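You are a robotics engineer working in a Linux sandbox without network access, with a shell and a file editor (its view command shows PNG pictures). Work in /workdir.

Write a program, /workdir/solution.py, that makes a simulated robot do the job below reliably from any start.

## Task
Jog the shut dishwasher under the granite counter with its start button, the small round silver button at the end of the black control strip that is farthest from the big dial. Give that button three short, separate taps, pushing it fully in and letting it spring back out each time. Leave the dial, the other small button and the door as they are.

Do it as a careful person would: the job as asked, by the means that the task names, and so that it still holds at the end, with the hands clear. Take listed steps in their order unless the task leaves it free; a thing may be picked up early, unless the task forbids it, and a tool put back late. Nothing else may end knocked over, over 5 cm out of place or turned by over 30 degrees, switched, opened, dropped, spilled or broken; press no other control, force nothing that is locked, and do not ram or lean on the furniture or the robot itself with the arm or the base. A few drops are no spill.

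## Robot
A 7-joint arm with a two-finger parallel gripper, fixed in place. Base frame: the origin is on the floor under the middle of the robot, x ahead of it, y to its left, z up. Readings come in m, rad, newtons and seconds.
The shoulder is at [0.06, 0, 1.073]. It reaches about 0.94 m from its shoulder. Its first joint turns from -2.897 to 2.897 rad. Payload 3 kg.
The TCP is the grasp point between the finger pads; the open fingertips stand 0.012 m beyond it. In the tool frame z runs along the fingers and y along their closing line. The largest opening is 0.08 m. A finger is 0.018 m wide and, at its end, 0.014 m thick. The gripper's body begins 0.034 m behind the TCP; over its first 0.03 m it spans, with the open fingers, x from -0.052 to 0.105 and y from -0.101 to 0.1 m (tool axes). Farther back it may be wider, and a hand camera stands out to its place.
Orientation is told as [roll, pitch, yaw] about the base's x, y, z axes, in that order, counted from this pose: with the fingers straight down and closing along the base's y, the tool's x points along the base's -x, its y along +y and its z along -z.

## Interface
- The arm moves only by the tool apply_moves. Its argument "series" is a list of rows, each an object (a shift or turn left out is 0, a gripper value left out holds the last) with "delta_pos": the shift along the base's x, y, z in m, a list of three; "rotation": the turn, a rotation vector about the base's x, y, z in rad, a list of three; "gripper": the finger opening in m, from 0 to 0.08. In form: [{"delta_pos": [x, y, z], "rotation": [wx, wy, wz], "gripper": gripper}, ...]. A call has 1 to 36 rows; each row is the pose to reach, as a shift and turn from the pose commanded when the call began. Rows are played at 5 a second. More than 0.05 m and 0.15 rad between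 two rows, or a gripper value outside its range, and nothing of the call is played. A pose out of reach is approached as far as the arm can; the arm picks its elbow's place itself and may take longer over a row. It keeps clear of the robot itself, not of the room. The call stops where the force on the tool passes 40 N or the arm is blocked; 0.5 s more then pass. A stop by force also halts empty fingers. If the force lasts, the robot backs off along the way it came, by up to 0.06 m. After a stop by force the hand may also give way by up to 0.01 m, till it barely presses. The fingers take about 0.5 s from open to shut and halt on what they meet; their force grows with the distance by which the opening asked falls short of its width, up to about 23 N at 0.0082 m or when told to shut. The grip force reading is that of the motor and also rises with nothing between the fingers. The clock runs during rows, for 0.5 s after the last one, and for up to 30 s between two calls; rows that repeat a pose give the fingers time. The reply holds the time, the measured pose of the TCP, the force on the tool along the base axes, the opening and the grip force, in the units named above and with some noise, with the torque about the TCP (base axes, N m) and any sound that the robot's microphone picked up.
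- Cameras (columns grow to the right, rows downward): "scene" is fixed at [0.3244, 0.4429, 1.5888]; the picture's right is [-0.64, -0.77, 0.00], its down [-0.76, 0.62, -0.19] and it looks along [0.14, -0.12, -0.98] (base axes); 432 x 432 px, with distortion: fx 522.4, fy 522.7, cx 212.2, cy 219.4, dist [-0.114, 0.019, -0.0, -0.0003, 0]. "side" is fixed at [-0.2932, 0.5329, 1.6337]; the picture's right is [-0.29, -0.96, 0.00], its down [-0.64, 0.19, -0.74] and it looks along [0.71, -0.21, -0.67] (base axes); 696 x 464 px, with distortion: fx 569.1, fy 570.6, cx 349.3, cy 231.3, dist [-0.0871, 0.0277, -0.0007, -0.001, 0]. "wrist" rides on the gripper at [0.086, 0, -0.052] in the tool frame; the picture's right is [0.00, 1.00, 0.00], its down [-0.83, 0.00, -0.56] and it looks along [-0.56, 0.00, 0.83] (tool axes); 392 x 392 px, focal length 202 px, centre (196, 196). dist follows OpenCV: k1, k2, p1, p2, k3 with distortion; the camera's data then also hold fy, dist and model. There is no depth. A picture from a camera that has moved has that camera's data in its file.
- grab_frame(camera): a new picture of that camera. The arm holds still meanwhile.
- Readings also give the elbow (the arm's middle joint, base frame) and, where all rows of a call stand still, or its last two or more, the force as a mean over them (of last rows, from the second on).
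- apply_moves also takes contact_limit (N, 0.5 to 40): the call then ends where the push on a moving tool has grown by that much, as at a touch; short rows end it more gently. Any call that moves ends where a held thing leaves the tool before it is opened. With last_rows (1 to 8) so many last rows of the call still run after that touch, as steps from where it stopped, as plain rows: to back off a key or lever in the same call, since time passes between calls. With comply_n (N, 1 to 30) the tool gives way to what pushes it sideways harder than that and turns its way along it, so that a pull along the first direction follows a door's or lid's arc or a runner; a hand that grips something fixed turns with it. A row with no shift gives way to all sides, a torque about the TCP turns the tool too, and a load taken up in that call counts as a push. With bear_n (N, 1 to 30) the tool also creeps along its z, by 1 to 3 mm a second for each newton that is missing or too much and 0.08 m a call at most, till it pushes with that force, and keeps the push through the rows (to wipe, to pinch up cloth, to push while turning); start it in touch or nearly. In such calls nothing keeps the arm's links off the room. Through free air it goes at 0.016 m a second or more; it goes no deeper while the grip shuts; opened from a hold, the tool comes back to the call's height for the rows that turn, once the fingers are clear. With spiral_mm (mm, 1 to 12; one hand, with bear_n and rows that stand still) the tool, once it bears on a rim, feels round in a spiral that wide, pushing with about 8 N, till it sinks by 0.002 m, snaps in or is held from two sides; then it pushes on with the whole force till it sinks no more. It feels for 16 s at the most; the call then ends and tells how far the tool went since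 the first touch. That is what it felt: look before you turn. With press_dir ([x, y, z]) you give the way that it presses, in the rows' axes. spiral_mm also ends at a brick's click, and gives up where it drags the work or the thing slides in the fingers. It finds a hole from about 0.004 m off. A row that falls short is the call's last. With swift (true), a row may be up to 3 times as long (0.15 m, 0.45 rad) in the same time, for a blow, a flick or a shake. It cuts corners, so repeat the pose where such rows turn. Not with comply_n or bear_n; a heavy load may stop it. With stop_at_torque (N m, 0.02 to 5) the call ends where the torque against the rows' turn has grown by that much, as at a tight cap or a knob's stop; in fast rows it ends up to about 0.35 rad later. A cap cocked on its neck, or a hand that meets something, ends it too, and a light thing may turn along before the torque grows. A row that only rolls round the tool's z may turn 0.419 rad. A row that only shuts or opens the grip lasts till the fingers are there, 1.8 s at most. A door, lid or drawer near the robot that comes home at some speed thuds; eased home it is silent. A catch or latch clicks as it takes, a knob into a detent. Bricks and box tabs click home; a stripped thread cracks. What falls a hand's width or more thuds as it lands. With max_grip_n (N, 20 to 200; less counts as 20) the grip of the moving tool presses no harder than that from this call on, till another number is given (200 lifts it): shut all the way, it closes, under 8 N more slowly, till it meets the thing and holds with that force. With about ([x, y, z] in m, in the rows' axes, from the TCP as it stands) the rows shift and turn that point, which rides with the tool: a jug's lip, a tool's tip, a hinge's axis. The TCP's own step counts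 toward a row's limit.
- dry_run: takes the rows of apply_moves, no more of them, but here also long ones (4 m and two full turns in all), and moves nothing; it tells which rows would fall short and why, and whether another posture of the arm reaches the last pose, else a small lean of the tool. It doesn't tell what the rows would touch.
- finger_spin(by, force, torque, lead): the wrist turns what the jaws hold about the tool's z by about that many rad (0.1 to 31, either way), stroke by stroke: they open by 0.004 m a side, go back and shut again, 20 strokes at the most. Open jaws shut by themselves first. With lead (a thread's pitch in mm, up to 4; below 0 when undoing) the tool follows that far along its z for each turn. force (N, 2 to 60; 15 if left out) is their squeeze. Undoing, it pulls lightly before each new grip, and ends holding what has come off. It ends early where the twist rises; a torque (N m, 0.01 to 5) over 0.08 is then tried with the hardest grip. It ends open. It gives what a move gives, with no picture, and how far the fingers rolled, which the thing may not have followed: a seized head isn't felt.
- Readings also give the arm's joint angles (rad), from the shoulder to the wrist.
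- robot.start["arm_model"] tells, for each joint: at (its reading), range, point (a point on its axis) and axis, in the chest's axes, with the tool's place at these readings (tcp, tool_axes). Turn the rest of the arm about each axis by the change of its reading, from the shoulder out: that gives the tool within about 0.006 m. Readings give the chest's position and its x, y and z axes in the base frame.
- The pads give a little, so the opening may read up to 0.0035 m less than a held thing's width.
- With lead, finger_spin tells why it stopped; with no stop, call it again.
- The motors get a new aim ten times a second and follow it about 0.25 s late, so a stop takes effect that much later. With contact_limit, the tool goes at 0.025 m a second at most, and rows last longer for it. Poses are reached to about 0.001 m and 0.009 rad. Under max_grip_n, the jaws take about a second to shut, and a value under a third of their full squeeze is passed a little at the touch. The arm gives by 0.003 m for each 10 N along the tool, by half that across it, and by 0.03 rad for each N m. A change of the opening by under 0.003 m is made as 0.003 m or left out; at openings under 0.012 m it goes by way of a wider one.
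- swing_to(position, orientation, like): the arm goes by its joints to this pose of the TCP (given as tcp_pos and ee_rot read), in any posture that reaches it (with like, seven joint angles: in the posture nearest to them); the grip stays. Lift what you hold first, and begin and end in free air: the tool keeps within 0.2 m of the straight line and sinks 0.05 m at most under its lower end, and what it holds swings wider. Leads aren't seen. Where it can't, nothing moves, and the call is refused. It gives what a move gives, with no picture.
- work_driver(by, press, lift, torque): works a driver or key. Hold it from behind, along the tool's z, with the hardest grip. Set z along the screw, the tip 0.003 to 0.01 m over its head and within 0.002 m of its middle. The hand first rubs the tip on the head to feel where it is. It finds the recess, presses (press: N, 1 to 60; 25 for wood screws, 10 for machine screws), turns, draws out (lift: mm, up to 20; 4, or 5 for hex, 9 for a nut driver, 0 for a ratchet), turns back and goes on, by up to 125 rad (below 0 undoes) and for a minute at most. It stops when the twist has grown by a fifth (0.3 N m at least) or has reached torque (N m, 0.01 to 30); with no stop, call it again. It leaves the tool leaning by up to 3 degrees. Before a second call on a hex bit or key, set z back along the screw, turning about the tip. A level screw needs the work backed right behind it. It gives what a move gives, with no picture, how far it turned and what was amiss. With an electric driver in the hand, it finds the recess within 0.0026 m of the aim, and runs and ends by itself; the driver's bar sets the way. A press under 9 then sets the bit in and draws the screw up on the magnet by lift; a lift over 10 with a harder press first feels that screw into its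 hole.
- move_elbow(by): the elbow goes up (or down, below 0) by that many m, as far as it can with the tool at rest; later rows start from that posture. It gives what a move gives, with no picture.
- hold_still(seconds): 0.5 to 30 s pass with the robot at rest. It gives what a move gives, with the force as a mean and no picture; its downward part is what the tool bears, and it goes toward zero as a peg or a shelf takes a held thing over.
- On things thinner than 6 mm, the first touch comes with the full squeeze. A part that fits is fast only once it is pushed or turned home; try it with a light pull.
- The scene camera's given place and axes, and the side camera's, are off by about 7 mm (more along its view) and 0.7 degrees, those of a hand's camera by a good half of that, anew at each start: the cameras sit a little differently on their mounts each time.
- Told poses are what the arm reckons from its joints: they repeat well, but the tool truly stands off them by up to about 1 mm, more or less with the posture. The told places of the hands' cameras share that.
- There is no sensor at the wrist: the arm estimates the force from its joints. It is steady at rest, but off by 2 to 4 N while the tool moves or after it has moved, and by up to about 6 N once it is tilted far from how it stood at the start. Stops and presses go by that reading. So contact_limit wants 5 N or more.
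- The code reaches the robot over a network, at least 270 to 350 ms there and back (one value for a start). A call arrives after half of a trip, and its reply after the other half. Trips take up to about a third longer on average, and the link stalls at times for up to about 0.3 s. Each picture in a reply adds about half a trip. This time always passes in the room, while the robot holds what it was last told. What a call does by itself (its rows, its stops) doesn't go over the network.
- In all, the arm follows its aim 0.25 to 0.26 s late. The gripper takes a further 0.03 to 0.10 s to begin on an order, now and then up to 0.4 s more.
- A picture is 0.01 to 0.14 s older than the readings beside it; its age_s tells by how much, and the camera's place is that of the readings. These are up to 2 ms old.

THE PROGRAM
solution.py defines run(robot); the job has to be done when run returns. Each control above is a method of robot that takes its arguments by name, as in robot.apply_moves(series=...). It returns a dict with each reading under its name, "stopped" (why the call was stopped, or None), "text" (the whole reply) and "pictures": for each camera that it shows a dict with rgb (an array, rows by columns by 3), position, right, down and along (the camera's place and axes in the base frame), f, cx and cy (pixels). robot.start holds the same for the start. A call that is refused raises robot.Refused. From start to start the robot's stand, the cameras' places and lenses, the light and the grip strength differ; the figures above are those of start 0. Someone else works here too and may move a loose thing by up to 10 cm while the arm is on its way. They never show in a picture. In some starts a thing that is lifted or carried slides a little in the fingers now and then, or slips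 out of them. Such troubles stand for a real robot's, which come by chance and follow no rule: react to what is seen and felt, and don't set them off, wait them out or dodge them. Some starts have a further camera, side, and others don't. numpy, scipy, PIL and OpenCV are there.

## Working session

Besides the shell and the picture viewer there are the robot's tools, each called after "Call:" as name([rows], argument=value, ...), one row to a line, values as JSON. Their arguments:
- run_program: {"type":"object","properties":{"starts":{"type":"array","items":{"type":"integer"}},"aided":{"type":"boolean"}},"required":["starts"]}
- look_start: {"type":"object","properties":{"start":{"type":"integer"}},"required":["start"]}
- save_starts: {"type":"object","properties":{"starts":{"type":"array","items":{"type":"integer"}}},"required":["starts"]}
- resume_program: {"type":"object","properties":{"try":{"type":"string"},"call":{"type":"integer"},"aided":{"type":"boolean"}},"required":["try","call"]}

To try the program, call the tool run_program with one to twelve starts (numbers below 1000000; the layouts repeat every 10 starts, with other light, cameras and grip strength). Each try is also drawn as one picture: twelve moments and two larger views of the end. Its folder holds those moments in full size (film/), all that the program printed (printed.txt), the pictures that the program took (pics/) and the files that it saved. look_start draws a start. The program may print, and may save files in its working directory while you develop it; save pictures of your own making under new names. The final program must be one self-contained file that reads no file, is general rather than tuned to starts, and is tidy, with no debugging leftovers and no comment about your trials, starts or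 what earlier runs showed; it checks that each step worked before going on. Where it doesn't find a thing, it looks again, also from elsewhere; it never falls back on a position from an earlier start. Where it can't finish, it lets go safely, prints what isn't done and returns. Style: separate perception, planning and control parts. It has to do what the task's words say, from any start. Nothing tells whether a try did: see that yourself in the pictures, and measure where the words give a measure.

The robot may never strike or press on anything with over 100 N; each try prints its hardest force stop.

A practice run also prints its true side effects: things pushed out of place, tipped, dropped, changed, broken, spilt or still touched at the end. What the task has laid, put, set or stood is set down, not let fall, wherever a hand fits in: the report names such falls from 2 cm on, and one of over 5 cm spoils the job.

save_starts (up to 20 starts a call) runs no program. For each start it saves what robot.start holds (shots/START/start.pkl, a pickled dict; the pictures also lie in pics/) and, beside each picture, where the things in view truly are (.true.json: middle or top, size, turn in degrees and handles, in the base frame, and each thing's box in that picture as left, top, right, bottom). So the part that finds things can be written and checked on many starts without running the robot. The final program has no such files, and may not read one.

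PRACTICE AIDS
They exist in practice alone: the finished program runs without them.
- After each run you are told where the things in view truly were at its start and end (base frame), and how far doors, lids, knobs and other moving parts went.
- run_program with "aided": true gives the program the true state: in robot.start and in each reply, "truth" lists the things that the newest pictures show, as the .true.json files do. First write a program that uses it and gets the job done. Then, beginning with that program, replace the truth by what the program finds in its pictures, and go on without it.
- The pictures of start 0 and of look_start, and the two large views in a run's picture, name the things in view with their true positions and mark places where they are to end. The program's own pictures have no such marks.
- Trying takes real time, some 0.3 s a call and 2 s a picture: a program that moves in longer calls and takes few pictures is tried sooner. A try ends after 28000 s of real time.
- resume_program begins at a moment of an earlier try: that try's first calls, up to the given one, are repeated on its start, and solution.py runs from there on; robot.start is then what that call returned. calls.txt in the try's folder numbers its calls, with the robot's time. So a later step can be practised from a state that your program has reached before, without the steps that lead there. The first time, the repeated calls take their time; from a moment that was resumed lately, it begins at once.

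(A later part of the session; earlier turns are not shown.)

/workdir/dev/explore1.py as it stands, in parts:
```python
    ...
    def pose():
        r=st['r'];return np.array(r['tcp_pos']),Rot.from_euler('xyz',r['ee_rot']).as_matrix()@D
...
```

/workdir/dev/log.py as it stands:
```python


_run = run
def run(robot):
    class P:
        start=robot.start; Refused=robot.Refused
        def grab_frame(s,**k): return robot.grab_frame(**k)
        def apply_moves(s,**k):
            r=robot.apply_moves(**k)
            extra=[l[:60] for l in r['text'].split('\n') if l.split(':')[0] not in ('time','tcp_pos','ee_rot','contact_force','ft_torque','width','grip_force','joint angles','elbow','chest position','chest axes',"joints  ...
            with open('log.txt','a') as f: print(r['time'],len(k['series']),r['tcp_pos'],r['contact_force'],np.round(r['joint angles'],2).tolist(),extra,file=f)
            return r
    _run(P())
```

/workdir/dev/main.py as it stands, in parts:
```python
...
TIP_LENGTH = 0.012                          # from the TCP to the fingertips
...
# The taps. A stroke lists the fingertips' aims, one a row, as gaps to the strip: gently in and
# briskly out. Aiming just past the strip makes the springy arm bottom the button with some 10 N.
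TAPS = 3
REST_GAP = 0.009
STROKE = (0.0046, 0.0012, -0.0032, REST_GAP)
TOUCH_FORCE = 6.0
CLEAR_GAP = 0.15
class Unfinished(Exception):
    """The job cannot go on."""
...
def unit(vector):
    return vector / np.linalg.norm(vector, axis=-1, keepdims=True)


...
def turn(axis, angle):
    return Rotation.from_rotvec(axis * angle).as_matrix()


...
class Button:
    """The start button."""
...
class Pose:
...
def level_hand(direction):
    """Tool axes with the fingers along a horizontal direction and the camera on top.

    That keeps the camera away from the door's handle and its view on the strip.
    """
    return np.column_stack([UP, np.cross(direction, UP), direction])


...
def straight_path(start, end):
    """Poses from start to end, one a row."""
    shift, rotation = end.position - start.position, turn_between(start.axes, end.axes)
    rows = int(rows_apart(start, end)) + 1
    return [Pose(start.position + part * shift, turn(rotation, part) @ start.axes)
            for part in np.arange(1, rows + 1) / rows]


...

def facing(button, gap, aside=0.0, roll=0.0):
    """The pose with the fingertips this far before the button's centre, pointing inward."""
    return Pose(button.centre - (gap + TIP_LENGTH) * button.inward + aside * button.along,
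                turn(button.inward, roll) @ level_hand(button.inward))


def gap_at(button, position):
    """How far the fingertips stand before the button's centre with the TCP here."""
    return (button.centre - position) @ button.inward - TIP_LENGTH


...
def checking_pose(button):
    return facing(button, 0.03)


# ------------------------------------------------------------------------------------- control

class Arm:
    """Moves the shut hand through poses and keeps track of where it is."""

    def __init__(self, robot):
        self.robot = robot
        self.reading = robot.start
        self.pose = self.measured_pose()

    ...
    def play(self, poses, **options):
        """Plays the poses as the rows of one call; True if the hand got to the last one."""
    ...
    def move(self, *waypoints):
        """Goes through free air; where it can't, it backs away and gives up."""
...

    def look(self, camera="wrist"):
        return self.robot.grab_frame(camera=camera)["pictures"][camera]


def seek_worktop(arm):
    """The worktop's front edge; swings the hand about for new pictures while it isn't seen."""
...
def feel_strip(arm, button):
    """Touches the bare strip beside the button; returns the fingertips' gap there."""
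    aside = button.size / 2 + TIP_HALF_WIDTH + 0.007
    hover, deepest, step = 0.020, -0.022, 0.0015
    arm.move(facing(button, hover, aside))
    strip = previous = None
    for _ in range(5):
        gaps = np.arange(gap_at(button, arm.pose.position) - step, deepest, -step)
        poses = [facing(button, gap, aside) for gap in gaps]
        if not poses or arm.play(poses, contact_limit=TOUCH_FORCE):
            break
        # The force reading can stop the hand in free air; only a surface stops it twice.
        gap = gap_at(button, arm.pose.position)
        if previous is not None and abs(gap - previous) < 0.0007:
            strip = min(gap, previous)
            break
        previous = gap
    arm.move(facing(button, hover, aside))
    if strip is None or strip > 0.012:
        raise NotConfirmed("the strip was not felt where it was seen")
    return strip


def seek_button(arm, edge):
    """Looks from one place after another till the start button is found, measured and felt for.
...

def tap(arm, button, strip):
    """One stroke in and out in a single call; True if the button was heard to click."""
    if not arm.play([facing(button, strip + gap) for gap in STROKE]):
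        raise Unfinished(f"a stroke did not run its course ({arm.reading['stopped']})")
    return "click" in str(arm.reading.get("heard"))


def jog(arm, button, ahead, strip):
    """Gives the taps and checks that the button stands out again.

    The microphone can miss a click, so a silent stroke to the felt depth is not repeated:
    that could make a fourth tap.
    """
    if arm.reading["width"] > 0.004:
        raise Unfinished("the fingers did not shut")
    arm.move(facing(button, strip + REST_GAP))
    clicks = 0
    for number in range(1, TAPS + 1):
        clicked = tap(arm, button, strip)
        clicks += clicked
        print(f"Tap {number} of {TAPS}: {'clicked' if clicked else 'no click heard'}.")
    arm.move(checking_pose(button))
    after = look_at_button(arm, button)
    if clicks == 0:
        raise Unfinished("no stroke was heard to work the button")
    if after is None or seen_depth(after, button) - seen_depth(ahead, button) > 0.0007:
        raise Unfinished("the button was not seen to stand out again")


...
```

Call:
run_program(starts=[12,0,1,8,23,27,177,2], aided=true)

```text
start 12: the program ran to its end; ended at 402 s after 69 calls; force stops 0; side effects: none; picture: runs/026_start12/film.png
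truly, at the start (base frame, m): dishwasher start button middle [0.637, 0.403, 0.791], slid to -0.0 (shut 0.0, open 0.002)
truly, at the end (base frame, m): dishwasher start button middle [0.637, 0.403, 0.791], slid to -0.0 (shut 0.0, open 0.002); dishwasher program dial middle [0.628, 0.683, 0.797], turned to 0.0 degrees (shut 0.0, open 240.0); dishwasher power button middle [0.637, 0.743, 0.791], slid to -0.0 (shut 0.0, open 0.002); cereal bowl middle [0.8, 0.51, 0.954], turned 180.0 degrees; dishwasher door middle [0.675, 0.643, 0.477], turned to -0.0 degrees (shut 0.0, open 88.0)
truly, parts that move: dishwasher start button slides from 0 (shut) to 2 (open) mm: -0 at the start, -0 to -0 on the way, -0 at the end; dishwasher program dial turns from 0 (shut) to 240 (open) degrees: 0 at the start, 0 to 0 on the way, 0 at the end; dishwasher power button slides from 0 (shut) to 2 (open) mm: -0 at the start, -0 to -0 on the way, -0 at the end; dishwasher door turns from 0 (shut) to 88 (open) degrees: -0 at the start, -0 to -0 on the way, -0 at the end
inward [ 1.     -0.0041  0.    ] tip0 [0.6388 0.4021 0.7913]
yaw+ strokes 128 stops 0 last heard 8
yaw- strokes 128 stops 0 last heard 8
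yaw15 strokes 128 stops 0 last heard 8

start 0: the program ran to its end; ended at 402 s after 69 calls; force stops 0; side effects: none; picture: runs/026_start0/film.png
truly, at the start (base frame, m): dishwasher start button middle [0.587, 0.453, 0.791], slid to -0.0 (shut 0.0, open 0.002)
truly, at the end (base frame, m): dishwasher start button middle [0.587, 0.453, 0.791], slid to -0.0 (shut 0.0, open 0.002); dishwasher program dial middle [0.578, 0.733, 0.797], turned to 0.0 degrees (shut 0.0, open 240.0); dishwasher power button middle [0.587, 0.793, 0.791], slid to -0.0 (shut 0.0, open 0.002); cereal bowl middle [0.75, 0.56, 0.954], turned 180.0 degrees; dishwasher door middle [0.625, 0.693, 0.477], turned to -0.0 degrees (shut 0.0, open 88.0)
truly, parts that move: dishwasher start button slides from 0 (shut) to 2 (open) mm: -0 at the start, -0 to -0 on the way, -0 at the end; dishwasher program dial turns from 0 (shut) to 240 (open) degrees: 0 at the start, 0 to 0 on the way, 0 at the end; dishwasher power button slides from 0 (shut) to 2 (open) mm: -0 at the start, -0 to -0 on the way, -0 at the end; dishwasher door turns from 0 (shut) to 88 (open) degrees: -0 at the start, -0 to -0 on the way, -0 at the end
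inward [ 0.9999 -0.0122  0.    ] tip0 [0.5887 0.4517 0.7917]
yaw+ strokes 128 stops 0 last heard 8
yaw- strokes 128 stops 0 last heard 8
yaw15 strokes 128 stops 0 last heard 8

start 1: the program ran to its end; ended at 401 s after 69 calls; force stops 0; side effects: none; picture: runs/026_start1/film.png
truly, at the start (base frame, m): dishwasher start button middle [0.687, 0.353, 0.791], slid to -0.0 (shut 0.0, open 0.002)
truly, at the end (base frame, m): dishwasher start button middle [0.687, 0.353, 0.791], slid to -0.0 (shut 0.0, open 0.002); dishwasher program dial middle [0.678, 0.633, 0.797], turned to 0.0 degrees (shut 0.0, open 240.0); dishwasher power button middle [0.687, 0.693, 0.791], slid to -0.0 (shut 0.0, open 0.002); cereal bowl middle [0.85, 0.46, 0.954], turned 180.0 degrees; dishwasher door middle [0.725, 0.593, 0.477], turned to -0.0 degrees (shut 0.0, open 88.0)
truly, parts that move: dishwasher start button slides from 0 (shut) to 2 (open) mm: -0 at the start, -0 to -0 on the way, -0 at the end; dishwasher program dial turns from 0 (shut) to 240 (open) degrees: 0 at the start, 0 to 0 on the way, 0 at the end; dishwasher power button slides from 0 (shut) to 2 (open) mm: -0 at the start, -0 to -0 on the way, -0 at the end; dishwasher door turns from 0 (shut) to 88 (open) degrees: -0 at the start, -0 to -0 on the way, -0 at the end
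inward [ 1.     -0.0035  0.    ] tip0 [0.6889 0.3537 0.7913]
yaw+ strokes 128 stops 0 last heard 8
yaw- strokes 128 stops 0 last heard 8
yaw15 strokes 128 stops 0 last heard 8

start 8: the program ran to its end; ended at 396 s after 69 calls; force stops 0; side effects: none; picture: runs/026_start8/film.png
truly, at the start (base frame, m): dishwasher start button middle [0.587, 0.353, 0.791], slid to -0.0 (shut 0.0, open 0.002)
truly, at the end (base frame, m): dishwasher start button middle [0.587, 0.353, 0.791], slid to -0.0 (shut 0.0, open 0.002); dishwasher program dial middle [0.578, 0.633, 0.797], turned to 0.0 degrees (shut 0.0, open 240.0); cereal bowl middle [0.75, 0.46, 0.954], turned -180.0 degrees; dishwasher power button middle [0.587, 0.693, 0.791], slid to -0.0 (shut 0.0, open 0.002); dishwasher door middle [0.624, 0.593, 0.477], turned to -0.0 degrees (shut 0.0, open 88.0)
truly, parts that move: dishwasher start button slides from 0 (shut) to 2 (open) mm: -0 at the start, -0 to -0 on the way, -0 at the end; dishwasher program dial turns from 0 (shut) to 240 (open) degrees: 0 at the start, 0 to 0 on the way, 0 at the end; dishwasher power button slides from 0 (shut) to 2 (open) mm: -0 at the start, -0 to -0 on the way, -0 at the end; dishwasher door turns from 0 (shut) to 88 (open) degrees: -0 at the start, -0 to -0 on the way, -0 at the end
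inward [ 0.9999  0.0121 -0.    ] tip0 [0.5891 0.3523 0.7913]
yaw+ strokes 128 stops 0 last heard 8
yaw- strokes 128 stops 0 last heard 8
yaw15 strokes 128 stops 0 last heard 8

start 23: the program ran to its end; ended at 401 s after 69 calls; force stops 0; side effects: none; picture: runs/026_start23/film.png
truly, at the start (base frame, m): dishwasher start button middle [0.587, 0.453, 0.791], slid to -0.0 (shut 0.0, open 0.002)
truly, at the end (base frame, m): dishwasher start button middle [0.587, 0.453, 0.791], slid to -0.0 (shut 0.0, open 0.002); dishwasher program dial middle [0.578, 0.733, 0.797], turned to 0.0 degrees (shut 0.0, open 240.0); dishwasher power button middle [0.587, 0.793, 0.791], slid to -0.0 (shut 0.0, open 0.002); dishwasher door middle [0.625, 0.693, 0.477], turned to -0.0 degrees (shut 0.0, open 88.0)
truly, parts that move: dishwasher start button slides from 0 (shut) to 2 (open) mm: -0 at the start, -0 to -0 on the way, -0 at the end; dishwasher program dial turns from 0 (shut) to 240 (open) degrees: 0 at the start, 0 to 0 on the way, 0 at the end; dishwasher power button slides from 0 (shut) to 2 (open) mm: -0 at the start, -0 to -0 on the way, -0 at the end; dishwasher door turns from 0 (shut) to 88 (open) degrees: -0 at the start, -0 to -0 on the way, -0 at the end
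inward [ 0.9999  0.0171 -0.    ] tip0 [0.5894 0.4523 0.7913]
yaw+ strokes 128 stops 0 last heard 8
yaw- strokes 128 stops 0 last heard 8
yaw15 strokes 128 stops 0 last heard 8

start 27: the program ran to its end; ended at 399 s after 69 calls; force stops 0; side effects: none; picture: runs/026_start27/film.png
truly, at the start (base frame, m): dishwasher start button middle [0.687, 0.353, 0.791], slid to -0.0 (shut 0.0, open 0.002)
truly, at the end (base frame, m): dishwasher start button middle [0.687, 0.353, 0.791], slid to -0.0 (shut 0.0, open 0.002); dishwasher program dial middle [0.678, 0.633, 0.797], turned to 0.0 degrees (shut 0.0, open 240.0); cereal bowl middle [0.85, 0.46, 0.954], turned -180.0 degrees; dishwasher power button middle [0.687, 0.693, 0.791], slid to -0.0 (shut 0.0, open 0.002); dishwasher door middle [0.724, 0.593, 0.477], turned to -0.0 degrees (shut 0.0, open 88.0)
truly, parts that move: dishwasher start button slides from 0 (shut) to 2 (open) mm: -0 at the start, -0 to -0 on the way, -0 at the end; dishwasher program dial turns from 0 (shut) to 240 (open) degrees: 0 at the start, 0 to 0 on the way, 0 at the end; dishwasher power button slides from 0 (shut) to 2 (open) mm: -0 at the start, -0 to -0 on the way, -0 at the end; dishwasher door turns from 0 (shut) to 88 (open) degrees: -0 at the start, -0 to -0 on the way, -0 at the end
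inward [ 1.    -0.006  0.   ] tip0 [0.6885 0.3527 0.791 ]
yaw+ strokes 128 stops 0 last heard 8
yaw- strokes 128 stops 0 last heard 8
yaw15 strokes 128 stops 0 last heard 8

start 177: the program ran to its end; ended at 394 s after 70 calls; force stops 2, the hardest at 40 N; side effects: none; picture: runs/026_start177/film.png
truly, at the start (base frame, m): dishwasher start button middle [0.687, 0.353, 0.791], slid to -0.0 (shut 0.0, open 0.002); cereal bowl middle [0.85, 0.46, 0.954], turned 180.0 degrees; dishwasher program dial middle [0.678, 0.633, 0.797], turned to 0.0 degrees (shut 0.0, open 240.0)
truly, at the end (base frame, m): dishwasher start button middle [0.687, 0.353, 0.791], slid to -0.0 (shut 0.0, open 0.002); dishwasher program dial middle [0.678, 0.633, 0.797], turned to 0.0 degrees (shut 0.0, open 240.0); cereal bowl middle [0.85, 0.46, 0.954], turned 180.0 degrees; dishwasher power button middle [0.687, 0.693, 0.791], slid to -0.0 (shut 0.0, open 0.002); dishwasher door middle [0.725, 0.593, 0.477], turned to -0.0 degrees (shut 0.0, open 88.0)
truly, parts that move: dishwasher start button slides from 0 (shut) to 2 (open) mm: -0 at the start, -0 to 1.2 on the way, -0 at the end; dishwasher program dial turns from 0 (shut) to 240 (open) degrees: 0 at the start, 0 to 0 on the way, 0 at the end; dishwasher power button slides from 0 (shut) to 2 (open) mm: -0 at the start, -0 to -0 on the way, -0 at the end; dishwasher door turns from 0 (shut) to 88 (open) degrees: -0 at the start, -0 to 0.1 on the way, -0 at the end
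inward [ 1.      0.0049 -0.    ] tip0 [0.6892 0.3526 0.7918]
yaw+ strokes 128 stops 0 last heard 8
   yaw- 257.0 row 4 off [ 0.  -0.8  0.8] R [ 0.997  -0.0769 -0.0013] at [-2.7  4.4 -0.3] [-3.6, 3.9, 3.0] l passed its limit at 40 N (th
yaw- strokes 121 stops 1 last heard 8
yaw15 strokes 128 stops 0 last heard 8

start 2: the program ran to its end; ended at 402 s after 69 calls; force stops 0; side effects: none; picture: runs/026_start2/film.png
truly, at the start (base frame, m): dishwasher start button middle [0.637, 0.403, 0.791], slid to -0.0 (shut 0.0, open 0.002)
truly, at the end (base frame, m): dishwasher start button middle [0.637, 0.403, 0.791], slid to -0.0 (shut 0.0, open 0.002); dishwasher program dial middle [0.628, 0.683, 0.797], turned to 0.0 degrees (shut 0.0, open 240.0); cereal bowl middle [0.8, 0.51, 0.954], turned 180.0 degrees; dishwasher power button middle [0.637, 0.743, 0.791], slid to -0.0 (shut 0.0, open 0.002); dishwasher door middle [0.675, 0.643, 0.477], turned to -0.0 degrees (shut 0.0, open 88.0)
truly, parts that move: dishwasher start button slides from 0 (shut) to 2 (open) mm: -0 at the start, -0 to -0 on the way, -0 at the end; dishwasher program dial turns from 0 (shut) to 240 (open) degrees: 0 at the start, 0 to 0 on the way, 0 at the end; dishwasher power button slides from 0 (shut) to 2 (open) mm: -0 at the start, -0 to -0 on the way, -0 at the end; dishwasher door turns from 0 (shut) to 88 (open) degrees: -0 at the start, -0 to -0 on the way, -0 at the end
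inward [ 0.9999  0.0171 -0.    ] tip0 [0.6391 0.4032 0.791 ]
yaw+ strokes 128 stops 0 last heard 8
yaw- strokes 128 stops 0 last heard 8
yaw15 strokes 128 stops 0 last heard 8
```

```bash
cd /workdir && python3 - <<'E'
s=open('dev/main.py').read()
def rep(a,b):
    global s
    assert s.count(a)==1,a
    s=s.replace(a,b)
rep('''# briskly out. Aiming just past the strip makes the springy arm bottom the button with some 10 N.
TAPS = 3
REST_GAP = 0.009
STROKE = (0.0046, 0.0012, -0.0032, REST_GAP)
''','''# briskly out. Aiming just past the strip makes the springy arm bottom the button with some 15 N.
TAPS = 3
STROKE = (0.0046, 0.0012, -0.0028, 0.009)
SLANT = 0.12
''')
rep('''def facing(button, gap, aside=0.0, roll=0.0):
    """The pose with the fingertips this far before the button's centre, pointing inward."""
    return Pose(button.centre - (gap + TIP_LENGTH) * button.inward + aside * button.along,
                turn(button.inward, roll) @ level_hand(button.inward))
''','''def facing(button, gap, aside=0.0, roll=0.0, slant=0.0):
    """The pose with the fingertips this far before the button's centre, pointing inward."""
    tips = button.centre - gap * button.inward + aside * button.along
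    fingers = unit(button.inward + slant * button.along)
    return Pose(tips - TIP_LENGTH * fingers, turn(fingers, roll) @ level_hand(fingers))
''')
rep('''    return facing(button, 0.03)

''','''    return facing(button, 0.03)


def stroke_poses(button, strip):
    """The rows of one tap; the last is where the hand rests between taps.

    The fingers slant a little, so that one flat tip bears on the button's rim at a single point.
    """
    lead = SLANT * button.size / 2
    return [facing(button, strip + lead + gap, slant=SLANT) for gap in STROKE]

''')
rep('''    def look(self, camera="wrist"):
''','''    def withdraw(self, pose):
        """Draws the fingertips off what they touch; a jolt on leaving doesn't end that."""
        if not any(self.play(straight_path(self.pose, pose)) for _ in range(3)):
            raise Unfinished("the fingertips did not come free")

    def look(self, camera="wrist"):
''')
rep('''        previous = gap
    arm.move(facing(button, hover, aside))
''','''        previous = gap
    arm.withdraw(facing(button, hover, aside))
''')
rep('''def tap(arm, button, strip):
    """One stroke in and out in a single call; True if the button was heard to click."""
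    if not arm.play([facing(button, strip + gap) for gap in STROKE]):
        raise Unfinished(f"a stroke did not run its course ({arm.reading['stopped']})")
    return "click" in str(arm.reading.get("heard"))
''','''def tap(arm, button, stroke):
    """One stroke in and out in a single call; True if the button was heard to click.

    Where the call is stopped with the fingertips on the button, they let go of it at once.
    """
    arrived = arm.play(stroke)
    clicked = "click" in str(arm.reading.get("heard"))
    if not arrived:
        reason = arm.reading["stopped"] or "it fell short"
        on_button = gap_at(button, arm.pose.position) < gap_at(button, stroke[0].position)
        arm.withdraw(stroke[-1])
        if not (clicked or on_button):
            raise Unfinished(f"a stroke did not run its course ({reason})")
        print(f"A stroke was cut off, so that tap lasted longer than meant ({reason}).")
    return clicked
''')
rep('''    arm.move(facing(button, strip + REST_GAP))
''','''    stroke = stroke_poses(button, strip)
    arm.move(stroke[-1])
''')
rep("tap(arm, button, strip)","tap(arm, button, stroke)")
open('dev/main.py','w').write(s)
E
cat dev/main.py > solution.py; cat >> solution.py <<'E'


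def run(robot):
    arm=Arm(robot)
    button=Button(np.array([0.6371, 0.4023, 0.7912]),.017,np.array([1.,0,0]),np.array([0,1.,0]))
    stroke=stroke_poses(button,gap_at(button,np.array([.627,.43,.79])))
    arm.withdraw(stroke[-1]);print(arm.reading['text'])
    print(tap(arm,button,stroke),arm.reading['text'])
    arm.move(facing(button,CLEAR_GAP));print(arm.reading['text'])
E
```

```text
(no output)
```

Call:
resume_program(try="018_start12", call=22, aided=true)

```text
start 12: the program ran to its end; ended at 48 s after 3 calls; force stops 1, the hardest at 40 N; side effects: none; picture: runs/027_start12/film.png
truly, at the start (base frame, m): dishwasher start button middle [0.637, 0.403, 0.791], slid to -0.0 (shut 0.0, open 0.002)
truly, at the end (base frame, m): dishwasher start button middle [0.637, 0.403, 0.791], slid to -0.0 (shut 0.0, open 0.002); dishwasher program dial middle [0.628, 0.683, 0.797], turned to 0.0 degrees (shut 0.0, open 240.0); dishwasher power button middle [0.637, 0.743, 0.791], slid to -0.0 (shut 0.0, open 0.002); cereal bowl middle [0.8, 0.51, 0.954], turned 180.0 degrees; dishwasher door middle [0.675, 0.643, 0.477], turned to -0.0 degrees (shut 0.0, open 88.0)
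truly, parts that move: dishwasher start button slides from 0 (shut) to 2 (open) mm: -0 at the start, -0 to 0.9 on the way, -0 at the end; dishwasher program dial turns from 0 (shut) to 240 (open) degrees: 0 at the start, 0 to 0 on the way, 0 at the end; dishwasher power button slides from 0 (shut) to 2 (open) mm: -0 at the start, -0 to -0 on the way, -0 at the end; dishwasher door turns from 0 (shut) to 88 (open) degrees: 0.1 at the start, -0 to 0.1 on the way, -0 at the end
time: 43.9
tcp_pos: [0.6185, 0.4044, 0.7918]
ee_rot: [-3.058, 1.571, 0.204]
contact_force: [2.9, 3.4, -6.2]
ft_torque: [-0.32, -0.87, -0.14]
width: 0.0
grip_force: 0.0
joint angles: [0.838, 0.887, -0.045, 1.902, -2.417, 1.281, -0.202]
elbow: [0.2618, 0.2182, 1.209]
joints allow a turn about the tool's z of: [2.618, -3.84]
chest position: [-0.0002, -0.0001, 1.0731]
chest axes: [[1.0, 0.0, 0.0], [0.0, 1.0, 0.0], [0.0, 0.0, 1.0]]
stops so far: 1, the hardest at 40 N
True time: 45.6
tcp_pos: [0.6179, 0.4022, 0.791]
ee_rot: [3.059, 1.571, 0.035]
contact_force: [2.8, 4.8, -5.9]
ft_torque: [-0.1, -0.63, -0.4]
width: 0.0
grip_force: 0.0
joint angles: [0.84, 0.885, -0.047, 1.909, -2.417, 1.283, -0.201]
elbow: [0.2612, 0.218, 1.2091]
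joints allow a turn about the tool's z of: [2.618, -3.84]
chest position: [-0.0001, -0.0001, 1.0731]
chest axes: [[1.0, 0.0, 0.0], [0.0, 1.0, 0.0], [0.0, 0.0, 1.0]]
heard: click
stops so far: 1, the hardest at 40 N
time: 47.7
tcp_pos: [0.4752, 0.4038, 0.7916]
ee_rot: [-2.642, 1.567, 0.501]
contact_force: [2.9, 4.9, -6.9]
ft_torque: [-0.34, -1.01, -0.29]
width: 0.0
grip_force: 0.2
joint angles: [0.986, 0.791, 0.087, 2.157, -2.096, 1.531, -0.199]
elbow: [0.2099, 0.24, 1.2369]
joints allow a turn about the tool's z of: [2.793, -3.491]
chest position: [-0.0002, -0.0001, 1.0731]
chest axes: [[1.0, 0.0001, 0.0], [-0.0001, 1.0, 0.0], [0.0, 0.0, 1.0]]
stops so far: 1, the hardest at 40 N
```

```bash
cd /workdir && cat dev/main.py > solution.py; cat >> solution.py <<'E'


def run(robot):
    arm=Arm(robot)
    button, ahead, strip = seek_button(arm, seek_worktop(arm))
    stroke=stroke_poses(button,strip)
    arm.move(stroke[-1])
    out=[]
    for lim in (9,12,15,18,22):
        arm.play(stroke[:3]+[stroke[1],stroke[0],stroke[3]],contact_limit=lim);out.append((lim,bool(arm.reading['stopped'])))
        arm.withdraw(stroke[-1])
    print('peak passes',out)
    arm.play(stroke[:2]+[facing(button,strip+.0002,slant=SLANT)]*3)
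E
```

```text
(no output)
```

Call:
run_program(starts=[12,0,1,8], aided=true)

```text
start 12: the program ran to its end; ended at 57 s after 31 calls; force stops 0; side effects: dishwasher start is still touched; picture: runs/028_start12/film.png
truly, at the start (base frame, m): dishwasher start button middle [0.637, 0.403, 0.791], slid to -0.0 (shut 0.0, open 0.002)
truly, at the end (base frame, m): dishwasher start button middle [0.639, 0.403, 0.791], slid to 0.002 (shut 0.0, open 0.002); cereal bowl middle [0.8, 0.51, 0.954], turned 180.0 degrees; dishwasher program dial middle [0.628, 0.683, 0.797], turned to 0.0 degrees (shut 0.0, open 240.0); dishwasher power button middle [0.637, 0.743, 0.791], slid to -0.0 (shut 0.0, open 0.002); dishwasher door middle [0.675, 0.643, 0.477], turned to -0.0 degrees (shut 0.0, open 88.0)
truly, parts that move: dishwasher start button slides from 0 (shut) to 2 (open) mm: -0 at the start, -0 to 2 on the way, 2 at the end; dishwasher program dial turns from 0 (shut) to 240 (open) degrees: 0 at the start, 0 to 0 on the way, 0 at the end; dishwasher power button slides from 0 (shut) to 2 (open) mm: -0 at the start, -0 to -0 on the way, -0 at the end; dishwasher door turns from 0 (shut) to 88 (open) degrees: -0 at the start, -0 to -0 on the way, -0 at the end
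peak passes [(9, False), (12, False), (15, False), (18, False), (22, False)]

start 0: the program ran to its end; ended at 56 s after 31 calls; force stops 0; side effects: dishwasher start is still touched; picture: runs/028_start0/film.png
truly, at the start (base frame, m): dishwasher start button middle [0.587, 0.453, 0.791], slid to -0.0 (shut 0.0, open 0.002)
truly, at the end (base frame, m): dishwasher start button middle [0.589, 0.453, 0.791], slid to 0.002 (shut 0.0, open 0.002); cereal bowl middle [0.75, 0.56, 0.954], turned 180.0 degrees; dishwasher program dial middle [0.578, 0.733, 0.797], turned to 0.0 degrees (shut 0.0, open 240.0); dishwasher power button middle [0.587, 0.793, 0.791], slid to -0.0 (shut 0.0, open 0.002); dishwasher door middle [0.625, 0.693, 0.477], turned to -0.0 degrees (shut 0.0, open 88.0); bud vase middle [0.95, 0.45, 0.995], turned 180.0 degrees; side plate middle [0.75, 0.82, 0.93], turned 180.0 degrees; dishwasher tablet middle [0.94, 0.664, 0.93], turned 180.0 degrees
truly, parts that move: dishwasher start button slides from 0 (shut) to 2 (open) mm: -0 at the start, -0 to 2 on the way, 2 at the end; dishwasher program dial turns from 0 (shut) to 240 (open) degrees: 0 at the start, 0 to 0 on the way, 0 at the end; dishwasher power button slides from 0 (shut) to 2 (open) mm: -0 at the start, -0 to -0 on the way, -0 at the end; dishwasher door turns from 0 (shut) to 88 (open) degrees: -0 at the start, -0 to -0 on the way, -0 at the end
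peak passes [(9, True), (12, False), (15, False), (18, False), (22, False)]

start 1: the program ran to its end; ended at 56 s after 31 calls; force stops 0; side effects: dishwasher start is still touched; picture: runs/028_start1/film.png
truly, at the start (base frame, m): dishwasher start button middle [0.687, 0.353, 0.791], slid to -0.0 (shut 0.0, open 0.002)
truly, at the end (base frame, m): dishwasher start button middle [0.689, 0.353, 0.791], slid to 0.002 (shut 0.0, open 0.002); cereal bowl middle [0.85, 0.46, 0.954], turned 180.0 degrees; dishwasher program dial middle [0.678, 0.633, 0.797], turned to 0.0 degrees (shut 0.0, open 240.0); dishwasher power button middle [0.687, 0.693, 0.791], slid to -0.0 (shut 0.0, open 0.002); dishwasher door middle [0.725, 0.593, 0.477], turned to -0.0 degrees (shut 0.0, open 88.0)
truly, parts that move: dishwasher start button slides from 0 (shut) to 2 (open) mm: -0 at the start, -0 to 2 on the way, 2 at the end; dishwasher program dial turns from 0 (shut) to 240 (open) degrees: 0 at the start, 0 to 0 on the way, 0 at the end; dishwasher power button slides from 0 (shut) to 2 (open) mm: -0 at the start, -0 to -0 on the way, -0 at the end; dishwasher door turns from 0 (shut) to 88 (open) degrees: -0 at the start, -0 to -0 on the way, -0 at the end
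peak passes [(9, True), (12, True), (15, False), (18, False), (22, False)]

start 8: the program ran to its end; ended at 53 s after 31 calls; force stops 0; side effects: dishwasher start is still touched; picture: runs/028_start8/film.png
truly, at the start (base frame, m): dishwasher start button middle [0.587, 0.353, 0.791], slid to -0.0 (shut 0.0, open 0.002)
truly, at the end (base frame, m): dishwasher start button middle [0.589, 0.353, 0.791], slid to 0.002 (shut 0.0, open 0.002); cereal bowl middle [0.75, 0.46, 0.954], turned -180.0 degrees; dishwasher program dial middle [0.578, 0.633, 0.797], turned to 0.0 degrees (shut 0.0, open 240.0); dishwasher power button middle [0.587, 0.693, 0.791], slid to -0.0 (shut 0.0, open 0.002); dishwasher door middle [0.624, 0.593, 0.477], turned to -0.0 degrees (shut 0.0, open 88.0); bud vase middle [0.95, 0.35, 0.995], turned 180.0 degrees
truly, parts that move: dishwasher start button slides from 0 (shut) to 2 (open) mm: -0 at the start, -0 to 2 on the way, 2 at the end; dishwasher program dial turns from 0 (shut) to 240 (open) degrees: 0 at the start, 0 to 0 on the way, 0 at the end; dishwasher power button slides from 0 (shut) to 2 (open) mm: -0 at the start, -0 to -0 on the way, -0 at the end; dishwasher door turns from 0 (shut) to 88 (open) degrees: -0 at the start, -0 to -0 on the way, -0 at the end
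peak passes [(9, True), (12, True), (15, False), (18, False), (22, False)]
```

```bash
cd /workdir && python3 - <<'E'
s=open('dev/main.py').read()
def rep(a,b):
    global s
    assert s.count(a)==1,a
    s=s.replace(a,b)
rep("STROKE = (0.0046, 0.0012, -0.0028, 0.009)","STROKE = (0.005, 0.0012, -0.0032, 0.010)")
rep("    lead = SLANT * button.size / 2\n","")
rep("strip + lead + gap","strip + gap")
rep("The fingers slant a little, so that one flat tip bears on the button's rim at a single point.","The fingers slant a little, so that they bear on the button at one point, not face to face.")
open('dev/main.py','w').write(s)
E
cat dev/main.py > solution.py; cat >> solution.py <<'E'


def run(robot):
    arm=Arm(robot)
    button, ahead, strip = seek_button(arm, seek_worktop(arm))
    stroke=stroke_poses(button,strip)
    arm.move(stroke[-1])
    out=[]
    for lim in (9,12,15,18,22,27):
        arm.play(stroke[:3]+[stroke[1],stroke[0],stroke[3]],contact_limit=lim);out.append((lim,bool(arm.reading['stopped'])))
        arm.withdraw(stroke[-1])
    print('peak passes',out)
    out=[]
    for less in (2,3,4,5,6,7):
        out.append((less,tap(arm,button,stroke_poses(button,strip+less*1e-3)[:3]+stroke[3:])))
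    print('clicks when shallower by mm',out)
    rng=np.random.default_rng(1);n=stops=0
    for c in range(30):
        b=replace(button,centre=button.centre+rng.normal(size=3)*[.0003,.0006,.0006],inward=unit(button.inward+rng.normal()*.008*button.along))
        st=stroke_poses(b,strip)
        arm.play(st*9);n+=9
        if arm.reading['stopped']: stops+=1;print(arm.reading['stopped'][:70],arm.reading['tcp_pos']);arm.withdraw(st[-1])
    print('strokes',n,'stops',stops)
    arm.move(facing(button,CLEAR_GAP))
E
```

```text
(no output)
```

Call:
run_program(starts=[12,0,1,8,23,27,177,2], aided=true)

```text
start 12: the program ran to its end; ended at 313 s after 69 calls; force stops 0; side effects: none; picture: runs/029_start12/film.png
truly, at the start (base frame, m): dishwasher start button middle [0.637, 0.403, 0.791], slid to -0.0 (shut 0.0, open 0.002)
truly, at the end (base frame, m): dishwasher start button middle [0.637, 0.403, 0.791], slid to -0.0 (shut 0.0, open 0.002); dishwasher program dial middle [0.628, 0.683, 0.797], turned to 0.0 degrees (shut 0.0, open 240.0); dishwasher power button middle [0.637, 0.743, 0.791], slid to -0.0 (shut 0.0, open 0.002); cereal bowl middle [0.8, 0.51, 0.954], turned 180.0 degrees; dishwasher door middle [0.675, 0.643, 0.477], turned to -0.0 degrees (shut 0.0, open 88.0)
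truly, parts that move: dishwasher start button slides from 0 (shut) to 2 (open) mm: -0 at the start, -0 to 1.9 on the way, -0 at the end; dishwasher program dial turns from 0 (shut) to 240 (open) degrees: 0 at the start, 0 to 0 on the way, 0 at the end; dishwasher power button slides from 0 (shut) to 2 (open) mm: -0 at the start, -0 to -0 on the way, -0 at the end; dishwasher door turns from 0 (shut) to 88 (open) degrees: -0 at the start, -0 to -0 on the way, -0 at the end
peak passes [(9, True), (12, True), (15, True), (18, False), (22, False), (27, False)]
clicks when shallower by mm [(2, True), (3, True), (4, True), (5, True), (6, False), (7, False)]
strokes 270 stops 0

start 0: the program ran to its end; ended at 313 s after 69 calls; force stops 0; side effects: none; picture: runs/029_start0/film.png
truly, at the start (base frame, m): dishwasher start button middle [0.587, 0.453, 0.791], slid to -0.0 (shut 0.0, open 0.002)
truly, at the end (base frame, m): dishwasher start button middle [0.587, 0.453, 0.791], slid to -0.0 (shut 0.0, open 0.002); dishwasher program dial middle [0.578, 0.733, 0.797], turned to 0.0 degrees (shut 0.0, open 240.0); dishwasher power button middle [0.587, 0.793, 0.791], slid to -0.0 (shut 0.0, open 0.002); cereal bowl middle [0.75, 0.56, 0.954], turned 180.0 degrees; dishwasher door middle [0.625, 0.693, 0.477], turned to -0.0 degrees (shut 0.0, open 88.0)
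truly, parts that move: dishwasher start button slides from 0 (shut) to 2 (open) mm: -0 at the start, -0 to -0 on the way, -0 at the end; dishwasher program dial turns from 0 (shut) to 240 (open) degrees: 0 at the start, 0 to 0 on the way, 0 at the end; dishwasher power button slides from 0 (shut) to 2 (open) mm: -0 at the start, -0 to -0 on the way, -0 at the end; dishwasher door turns from 0 (shut) to 88 (open) degrees: -0 at the start, -0 to -0 on the way, -0 at the end
peak passes [(9, False), (12, False), (15, False), (18, False), (22, False), (27, False)]
clicks when shallower by mm [(2, True), (3, True), (4, True), (5, False), (6, False), (7, False)]
strokes 270 stops 0

start 1: the program ran to its end; ended at 311 s after 69 calls; force stops 0; side effects: none; picture: runs/029_start1/film.png
truly, at the start (base frame, m): dishwasher start button middle [0.687, 0.353, 0.791], slid to -0.0 (shut 0.0, open 0.002)
truly, at the end (base frame, m): dishwasher start button middle [0.687, 0.353, 0.791], slid to -0.0 (shut 0.0, open 0.002); dishwasher program dial middle [0.678, 0.633, 0.797], turned to 0.0 degrees (shut 0.0, open 240.0); dishwasher power button middle [0.687, 0.693, 0.791], slid to -0.0 (shut 0.0, open 0.002); cereal bowl middle [0.85, 0.46, 0.954], turned 180.0 degrees; dishwasher door middle [0.725, 0.593, 0.477], turned to -0.0 degrees (shut 0.0, open 88.0)
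truly, parts that move: dishwasher start button slides from 0 (shut) to 2 (open) mm: -0 at the start, -0 to 1.9 on the way, -0 at the end; dishwasher program dial turns from 0 (shut) to 240 (open) degrees: 0 at the start, 0 to 0 on the way, 0 at the end; dishwasher power button slides from 0 (shut) to 2 (open) mm: -0 at the start, -0 to -0 on the way, -0 at the end; dishwasher door turns from 0 (shut) to 88 (open) degrees: -0 at the start, -0 to -0 on the way, -0 at the end
peak passes [(9, True), (12, True), (15, True), (18, False), (22, False), (27, False)]
clicks when shallower by mm [(2, True), (3, True), (4, True), (5, False), (6, False), (7, False)]
strokes 270 stops 0

start 8: the program ran to its end; ended at 306 s after 69 calls; force stops 0; side effects: none; picture: runs/029_start8/film.png
truly, at the start (base frame, m): dishwasher start button middle [0.587, 0.353, 0.791], slid to -0.0 (shut 0.0, open 0.002)
truly, at the end (base frame, m): dishwasher start button middle [0.587, 0.353, 0.791], slid to -0.0 (shut 0.0, open 0.002); dishwasher program dial middle [0.578, 0.633, 0.797], turned to 0.0 degrees (shut 0.0, open 240.0); cereal bowl middle [0.75, 0.46, 0.954], turned -180.0 degrees; dishwasher power button middle [0.587, 0.693, 0.791], slid to -0.0 (shut 0.0, open 0.002); dishwasher door middle [0.624, 0.593, 0.477], turned to -0.0 degrees (shut 0.0, open 88.0)
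truly, parts that move: dishwasher start button slides from 0 (shut) to 2 (open) mm: -0 at the start, -0 to 1.8 on the way, -0 at the end; dishwasher program dial turns from 0 (shut) to 240 (open) degrees: 0 at the start, 0 to 0 on the way, 0 at the end; dishwasher power button slides from 0 (shut) to 2 (open) mm: -0 at the start, -0 to -0 on the way, -0 at the end; dishwasher door turns from 0 (shut) to 88 (open) degrees: -0 at the start, -0 to -0 on the way, -0 at the end
peak passes [(9, True), (12, True), (15, False), (18, False), (22, False), (27, False)]
clicks when shallower by mm [(2, True), (3, True), (4, True), (5, True), (6, False), (7, False)]
strokes 270 stops 0

start 23: the program ran to its end; ended at 312 s after 69 calls; force stops 0; side effects: none; picture: runs/029_start23/film.png
truly, at the start (base frame, m): dishwasher start button middle [0.587, 0.453, 0.791], slid to -0.0 (shut 0.0, open 0.002)
truly, at the end (base frame, m): dishwasher start button middle [0.587, 0.453, 0.791], slid to -0.0 (shut 0.0, open 0.002); dishwasher program dial middle [0.578, 0.733, 0.797], turned to 0.0 degrees (shut 0.0, open 240.0); dishwasher power button middle [0.587, 0.793, 0.791], slid to -0.0 (shut 0.0, open 0.002); dishwasher door middle [0.625, 0.693, 0.477], turned to -0.0 degrees (shut 0.0, open 88.0)
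truly, parts that move: dishwasher start button slides from 0 (shut) to 2 (open) mm: -0 at the start, -0 to 1.8 on the way, -0 at the end; dishwasher program dial turns from 0 (shut) to 240 (open) degrees: 0 at the start, 0 to 0 on the way, 0 at the end; dishwasher power button slides from 0 (shut) to 2 (open) mm: -0 at the start, -0 to -0 on the way, -0 at the end; dishwasher door turns from 0 (shut) to 88 (open) degrees: -0 at the start, -0 to -0 on the way, -0 at the end
peak passes [(9, True), (12, True), (15, False), (18, False), (22, False), (27, False)]
clicks when shallower by mm [(2, True), (3, True), (4, True), (5, True), (6, True), (7, False)]
strokes 270 stops 0

start 27: the program ran to its end; ended at 311 s after 69 calls; force stops 0; side effects: none; picture: runs/029_start27/film.png
truly, at the start (base frame, m): dishwasher start button middle [0.687, 0.353, 0.791], slid to -0.0 (shut 0.0, open 0.002)
truly, at the end (base frame, m): dishwasher start button middle [0.687, 0.353, 0.791], slid to -0.0 (shut 0.0, open 0.002); dishwasher program dial middle [0.678, 0.633, 0.797], turned to 0.0 degrees (shut 0.0, open 240.0); cereal bowl middle [0.85, 0.46, 0.954], turned -180.0 degrees; dishwasher power button middle [0.687, 0.693, 0.791], slid to -0.0 (shut 0.0, open 0.002); dishwasher door middle [0.724, 0.593, 0.477], turned to -0.0 degrees (shut 0.0, open 88.0)
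truly, parts that move: dishwasher start button slides from 0 (shut) to 2 (open) mm: -0 at the start, -0 to 1.8 on the way, -0 at the end; dishwasher program dial turns from 0 (shut) to 240 (open) degrees: 0 at the start, 0 to 0 on the way, 0 at the end; dishwasher power button slides from 0 (shut) to 2 (open) mm: -0 at the start, -0 to -0 on the way, -0 at the end; dishwasher door turns from 0 (shut) to 88 (open) degrees: -0 at the start, -0 to -0 on the way, -0 at the end
peak passes [(9, True), (12, False), (15, False), (18, False), (22, False), (27, False)]
clicks when shallower by mm [(2, True), (3, True), (4, True), (5, True), (6, False), (7, False)]
strokes 270 stops 0

start 177: the program ran to its end; ended at 309 s after 69 calls; force stops 0; side effects: none; picture: runs/029_start177/film.png
truly, at the start (base frame, m): dishwasher start button middle [0.687, 0.353, 0.791], slid to -0.0 (shut 0.0, open 0.002); cereal bowl middle [0.85, 0.46, 0.954], turned 180.0 degrees; dishwasher program dial middle [0.678, 0.633, 0.797], turned to 0.0 degrees (shut 0.0, open 240.0)
truly, at the end (base frame, m): dishwasher start button middle [0.687, 0.353, 0.791], slid to -0.0 (shut 0.0, open 0.002); dishwasher program dial middle [0.678, 0.633, 0.797], turned to 0.0 degrees (shut 0.0, open 240.0); cereal bowl middle [0.85, 0.46, 0.954], turned 180.0 degrees; dishwasher power button middle [0.687, 0.693, 0.791], slid to -0.0 (shut 0.0, open 0.002); dishwasher door middle [0.725, 0.593, 0.477], turned to -0.0 degrees (shut 0.0, open 88.0)
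truly, parts that move: dishwasher start button slides from 0 (shut) to 2 (open) mm: -0 at the start, -0 to 2 on the way, -0 at the end; dishwasher program dial turns from 0 (shut) to 240 (open) degrees: 0 at the start, 0 to 0 on the way, 0 at the end; dishwasher power button slides from 0 (shut) to 2 (open) mm: -0 at the start, -0 to -0 on the way, -0 at the end; dishwasher door turns from 0 (shut) to 88 (open) degrees: -0 at the start, -0 to -0 on the way, -0 at the end
peak passes [(9, True), (12, True), (15, True), (18, False), (22, False), (27, False)]
clicks when shallower by mm [(2, True), (3, True), (4, True), (5, True), (6, False), (7, False)]
strokes 270 stops 0

start 2: the program ran to its end; ended at 311 s after 69 calls; force stops 0; side effects: none; picture: runs/029_start2/film.png
truly, at the start (base frame, m): dishwasher start button middle [0.637, 0.403, 0.791], slid to -0.0 (shut 0.0, open 0.002)
truly, at the end (base frame, m): dishwasher start button middle [0.637, 0.403, 0.791], slid to -0.0 (shut 0.0, open 0.002); dishwasher program dial middle [0.628, 0.683, 0.797], turned to 0.0 degrees (shut 0.0, open 240.0); dishwasher power button middle [0.637, 0.743, 0.791], slid to -0.0 (shut 0.0, open 0.002); cereal bowl middle [0.8, 0.51, 0.954], turned 180.0 degrees; dishwasher door middle [0.675, 0.643, 0.477], turned to -0.0 degrees (shut 0.0, open 88.0)
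truly, parts that move: dishwasher start button slides from 0 (shut) to 2 (open) mm: -0 at the start, -0 to 2 on the way, -0 at the end; dishwasher program dial turns from 0 (shut) to 240 (open) degrees: 0 at the start, 0 to 0 on the way, 0 at the end; dishwasher power button slides from 0 (shut) to 2 (open) mm: -0 at the start, -0 to -0 on the way, -0 at the end; dishwasher door turns from 0 (shut) to 88 (open) degrees: -0 at the start, -0 to -0 on the way, -0 at the end
peak passes [(9, True), (12, True), (15, True), (18, False), (22, False), (27, False)]
clicks when shallower by mm [(2, True), (3, True), (4, True), (5, True), (6, True), (7, False)]
strokes 270 stops 0
```

```bash
cd /workdir && sed -n 15,23p runs/029_start0/calls.txt; cat dev/main.py > solution.py; cat >> solution.py <<'E'


def run(robot):
    arm=Arm(robot)
    rest=arm.pose
    inward=np.array([1.,0,0])
    done=0
    for g in np.arange(6,-3.3,-.5):
        d=(10-g)*1e-3
        r=robot.apply_moves(series=[{'delta_pos':[d-done,0,0]}]);done=d
        t=[t for t in robot.grab_frame(camera='side')['truth'] if 'start' in t['name']]
        print(g,r['tcp_pos'],r['contact_force'],r.get('heard'),[{k:v for k,v in x.items() if k in('slid to','slid_to','value','joint','position','centre')} if 0 else str(x)[-150:] for x in t] if g==6 else [re for x in t for re in [{k:v for k,v in x.items() if isinstance(v,float)}]])
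    robot.apply_moves(series=[{'delta_pos':[-.02,0,0]}])
E
```

```text
15 28.9 s grab_frame
16 30.7 s apply_moves
17 34.8 s apply_moves
18 36.2 s apply_moves
19 37.3 s apply_moves
20 38.7 s apply_moves
21 40.8 s apply_moves
22 41.9 s apply_moves
23 44.0 s apply_moves
```

Call:
resume_program(try="029_start0", call=20, aided=true)

```text
start 0: the program ran to its end; ended at 71 s after 39 calls; force stops 0; side effects: dishwasher start was pressed out of turn; picture: runs/030_start0/film.png
truly, at the start (base frame, m): dishwasher start button middle [0.587, 0.453, 0.791], slid to -0.0 (shut 0.0, open 0.002)
truly, at the end (base frame, m): dishwasher start button middle [0.587, 0.453, 0.791], slid to -0.0 (shut 0.0, open 0.002); cereal bowl middle [0.75, 0.56, 0.954], turned 180.0 degrees; dishwasher program dial middle [0.578, 0.733, 0.797], turned to 0.0 degrees (shut 0.0, open 240.0); dishwasher power button middle [0.587, 0.793, 0.791], slid to -0.0 (shut 0.0, open 0.002); dishwasher door middle [0.625, 0.693, 0.477], turned to -0.0 degrees (shut 0.0, open 88.0); bud vase middle [0.95, 0.45, 0.995], turned 180.0 degrees; side plate middle [0.75, 0.82, 0.93], turned 180.0 degrees
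truly, parts that move: dishwasher start button slides from 0 (shut) to 2 (open) mm: -0 at the start, -0 to 2 on the way, -0 at the end; dishwasher program dial turns from 0 (shut) to 240 (open) degrees: 0 at the start, 0 to 0 on the way, 0 at the end; dishwasher power button slides from 0 (shut) to 2 (open) mm: -0 at the start, -0 to -0 on the way, -0 at the end; dishwasher door turns from 0 (shut) to 88 (open) degrees: -0 at the start, -0 to -0 on the way, -0 at the end
6.0 [0.5706, 0.4507, 0.7918] [2.9, 0.5, 2.0] None ["entre': [0.587, 0.453, 0.791], 'handles': [[0.585, 0.453, 0.791]], 'moves': 'slides', 'axis': [1.0, 0.0, 0.0], 'now': -0.0, 'shut_open': [0.0, 0.002]}"]
5.5 [0.5705, 0.4507, 0.7918] [2.9, 0.5, 2.0] None [{'now': -0.0}]
5.0 [0.5723, 0.451, 0.7916] [2.2, 1.3, 2.1] None [{'now': -0.0}]
4.5 [0.5722, 0.451, 0.7916] [2.2, 1.4, 2.2] None [{'now': -0.0}]
4.0 [0.5722, 0.451, 0.7916] [2.1, 1.4, 2.2] None [{'now': -0.0}]
3.5 [0.5731, 0.4514, 0.7916] [1.3, 1.5, 3.4] None [{'now': 0.0003}]
3.0 [0.5731, 0.4513, 0.7916] [1.2, 2.1, 3.4] None [{'now': 0.0004}]
2.5 [0.5735, 0.4509, 0.7915] [0.9, 2.3, 3.1] None [{'now': 0.0006}]
2.0 [0.5743, 0.4506, 0.7917] [0.6, 1.3, 3.8] click [{'now': 0.0014}]
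1.5 [0.5743, 0.4506, 0.7917] [0.6, 0.9, 3.7] None [{'now': 0.0013}]
1.0 [0.5746, 0.451, 0.7917] [0.7, 1.3, 3.4] None [{'now': 0.0019}]
0.5 [0.5748, 0.451, 0.7917] [-0.3, 1.0, 3.7] None [{'now': 0.002}]
0.0 [0.5748, 0.451, 0.7917] [-0.3, 1.0, 3.7] None [{'now': 0.002}]
-0.5 [0.5749, 0.451, 0.7917] [-1.8, 1.7, 4.0] None [{'now': 0.002}]
-1.0 [0.575, 0.451, 0.7917] [-3.8, -0.4, 4.8] None [{'now': 0.002}]
-1.5 [0.575, 0.451, 0.7917] [-3.7, -0.4, 4.8] None [{'now': 0.002}]
-2.0 [0.575, 0.451, 0.7917] [-5.1, 0.3, 5.1] None [{'now': 0.002}]
-2.5 [0.575, 0.451, 0.7917] [-5.1, 0.3, 5.0] None [{'now': 0.002}]
-3.0 [0.5751, 0.451, 0.7917] [-7.0, -1.8, 5.8] None [{'now': 0.002}]
```

```bash
cd /workdir && sed -i 's/with some 15 N\./with some 10 N./' dev/main.py && cat dev/main.py > solution.py; cat >> solution.py <<'E'


_run0=run
def run(robot):
    robot.start['pictures'].pop('side',None)
    _run0(robot)
E
cat dev/log.py >> solution.py
```

```text
(no output)
```

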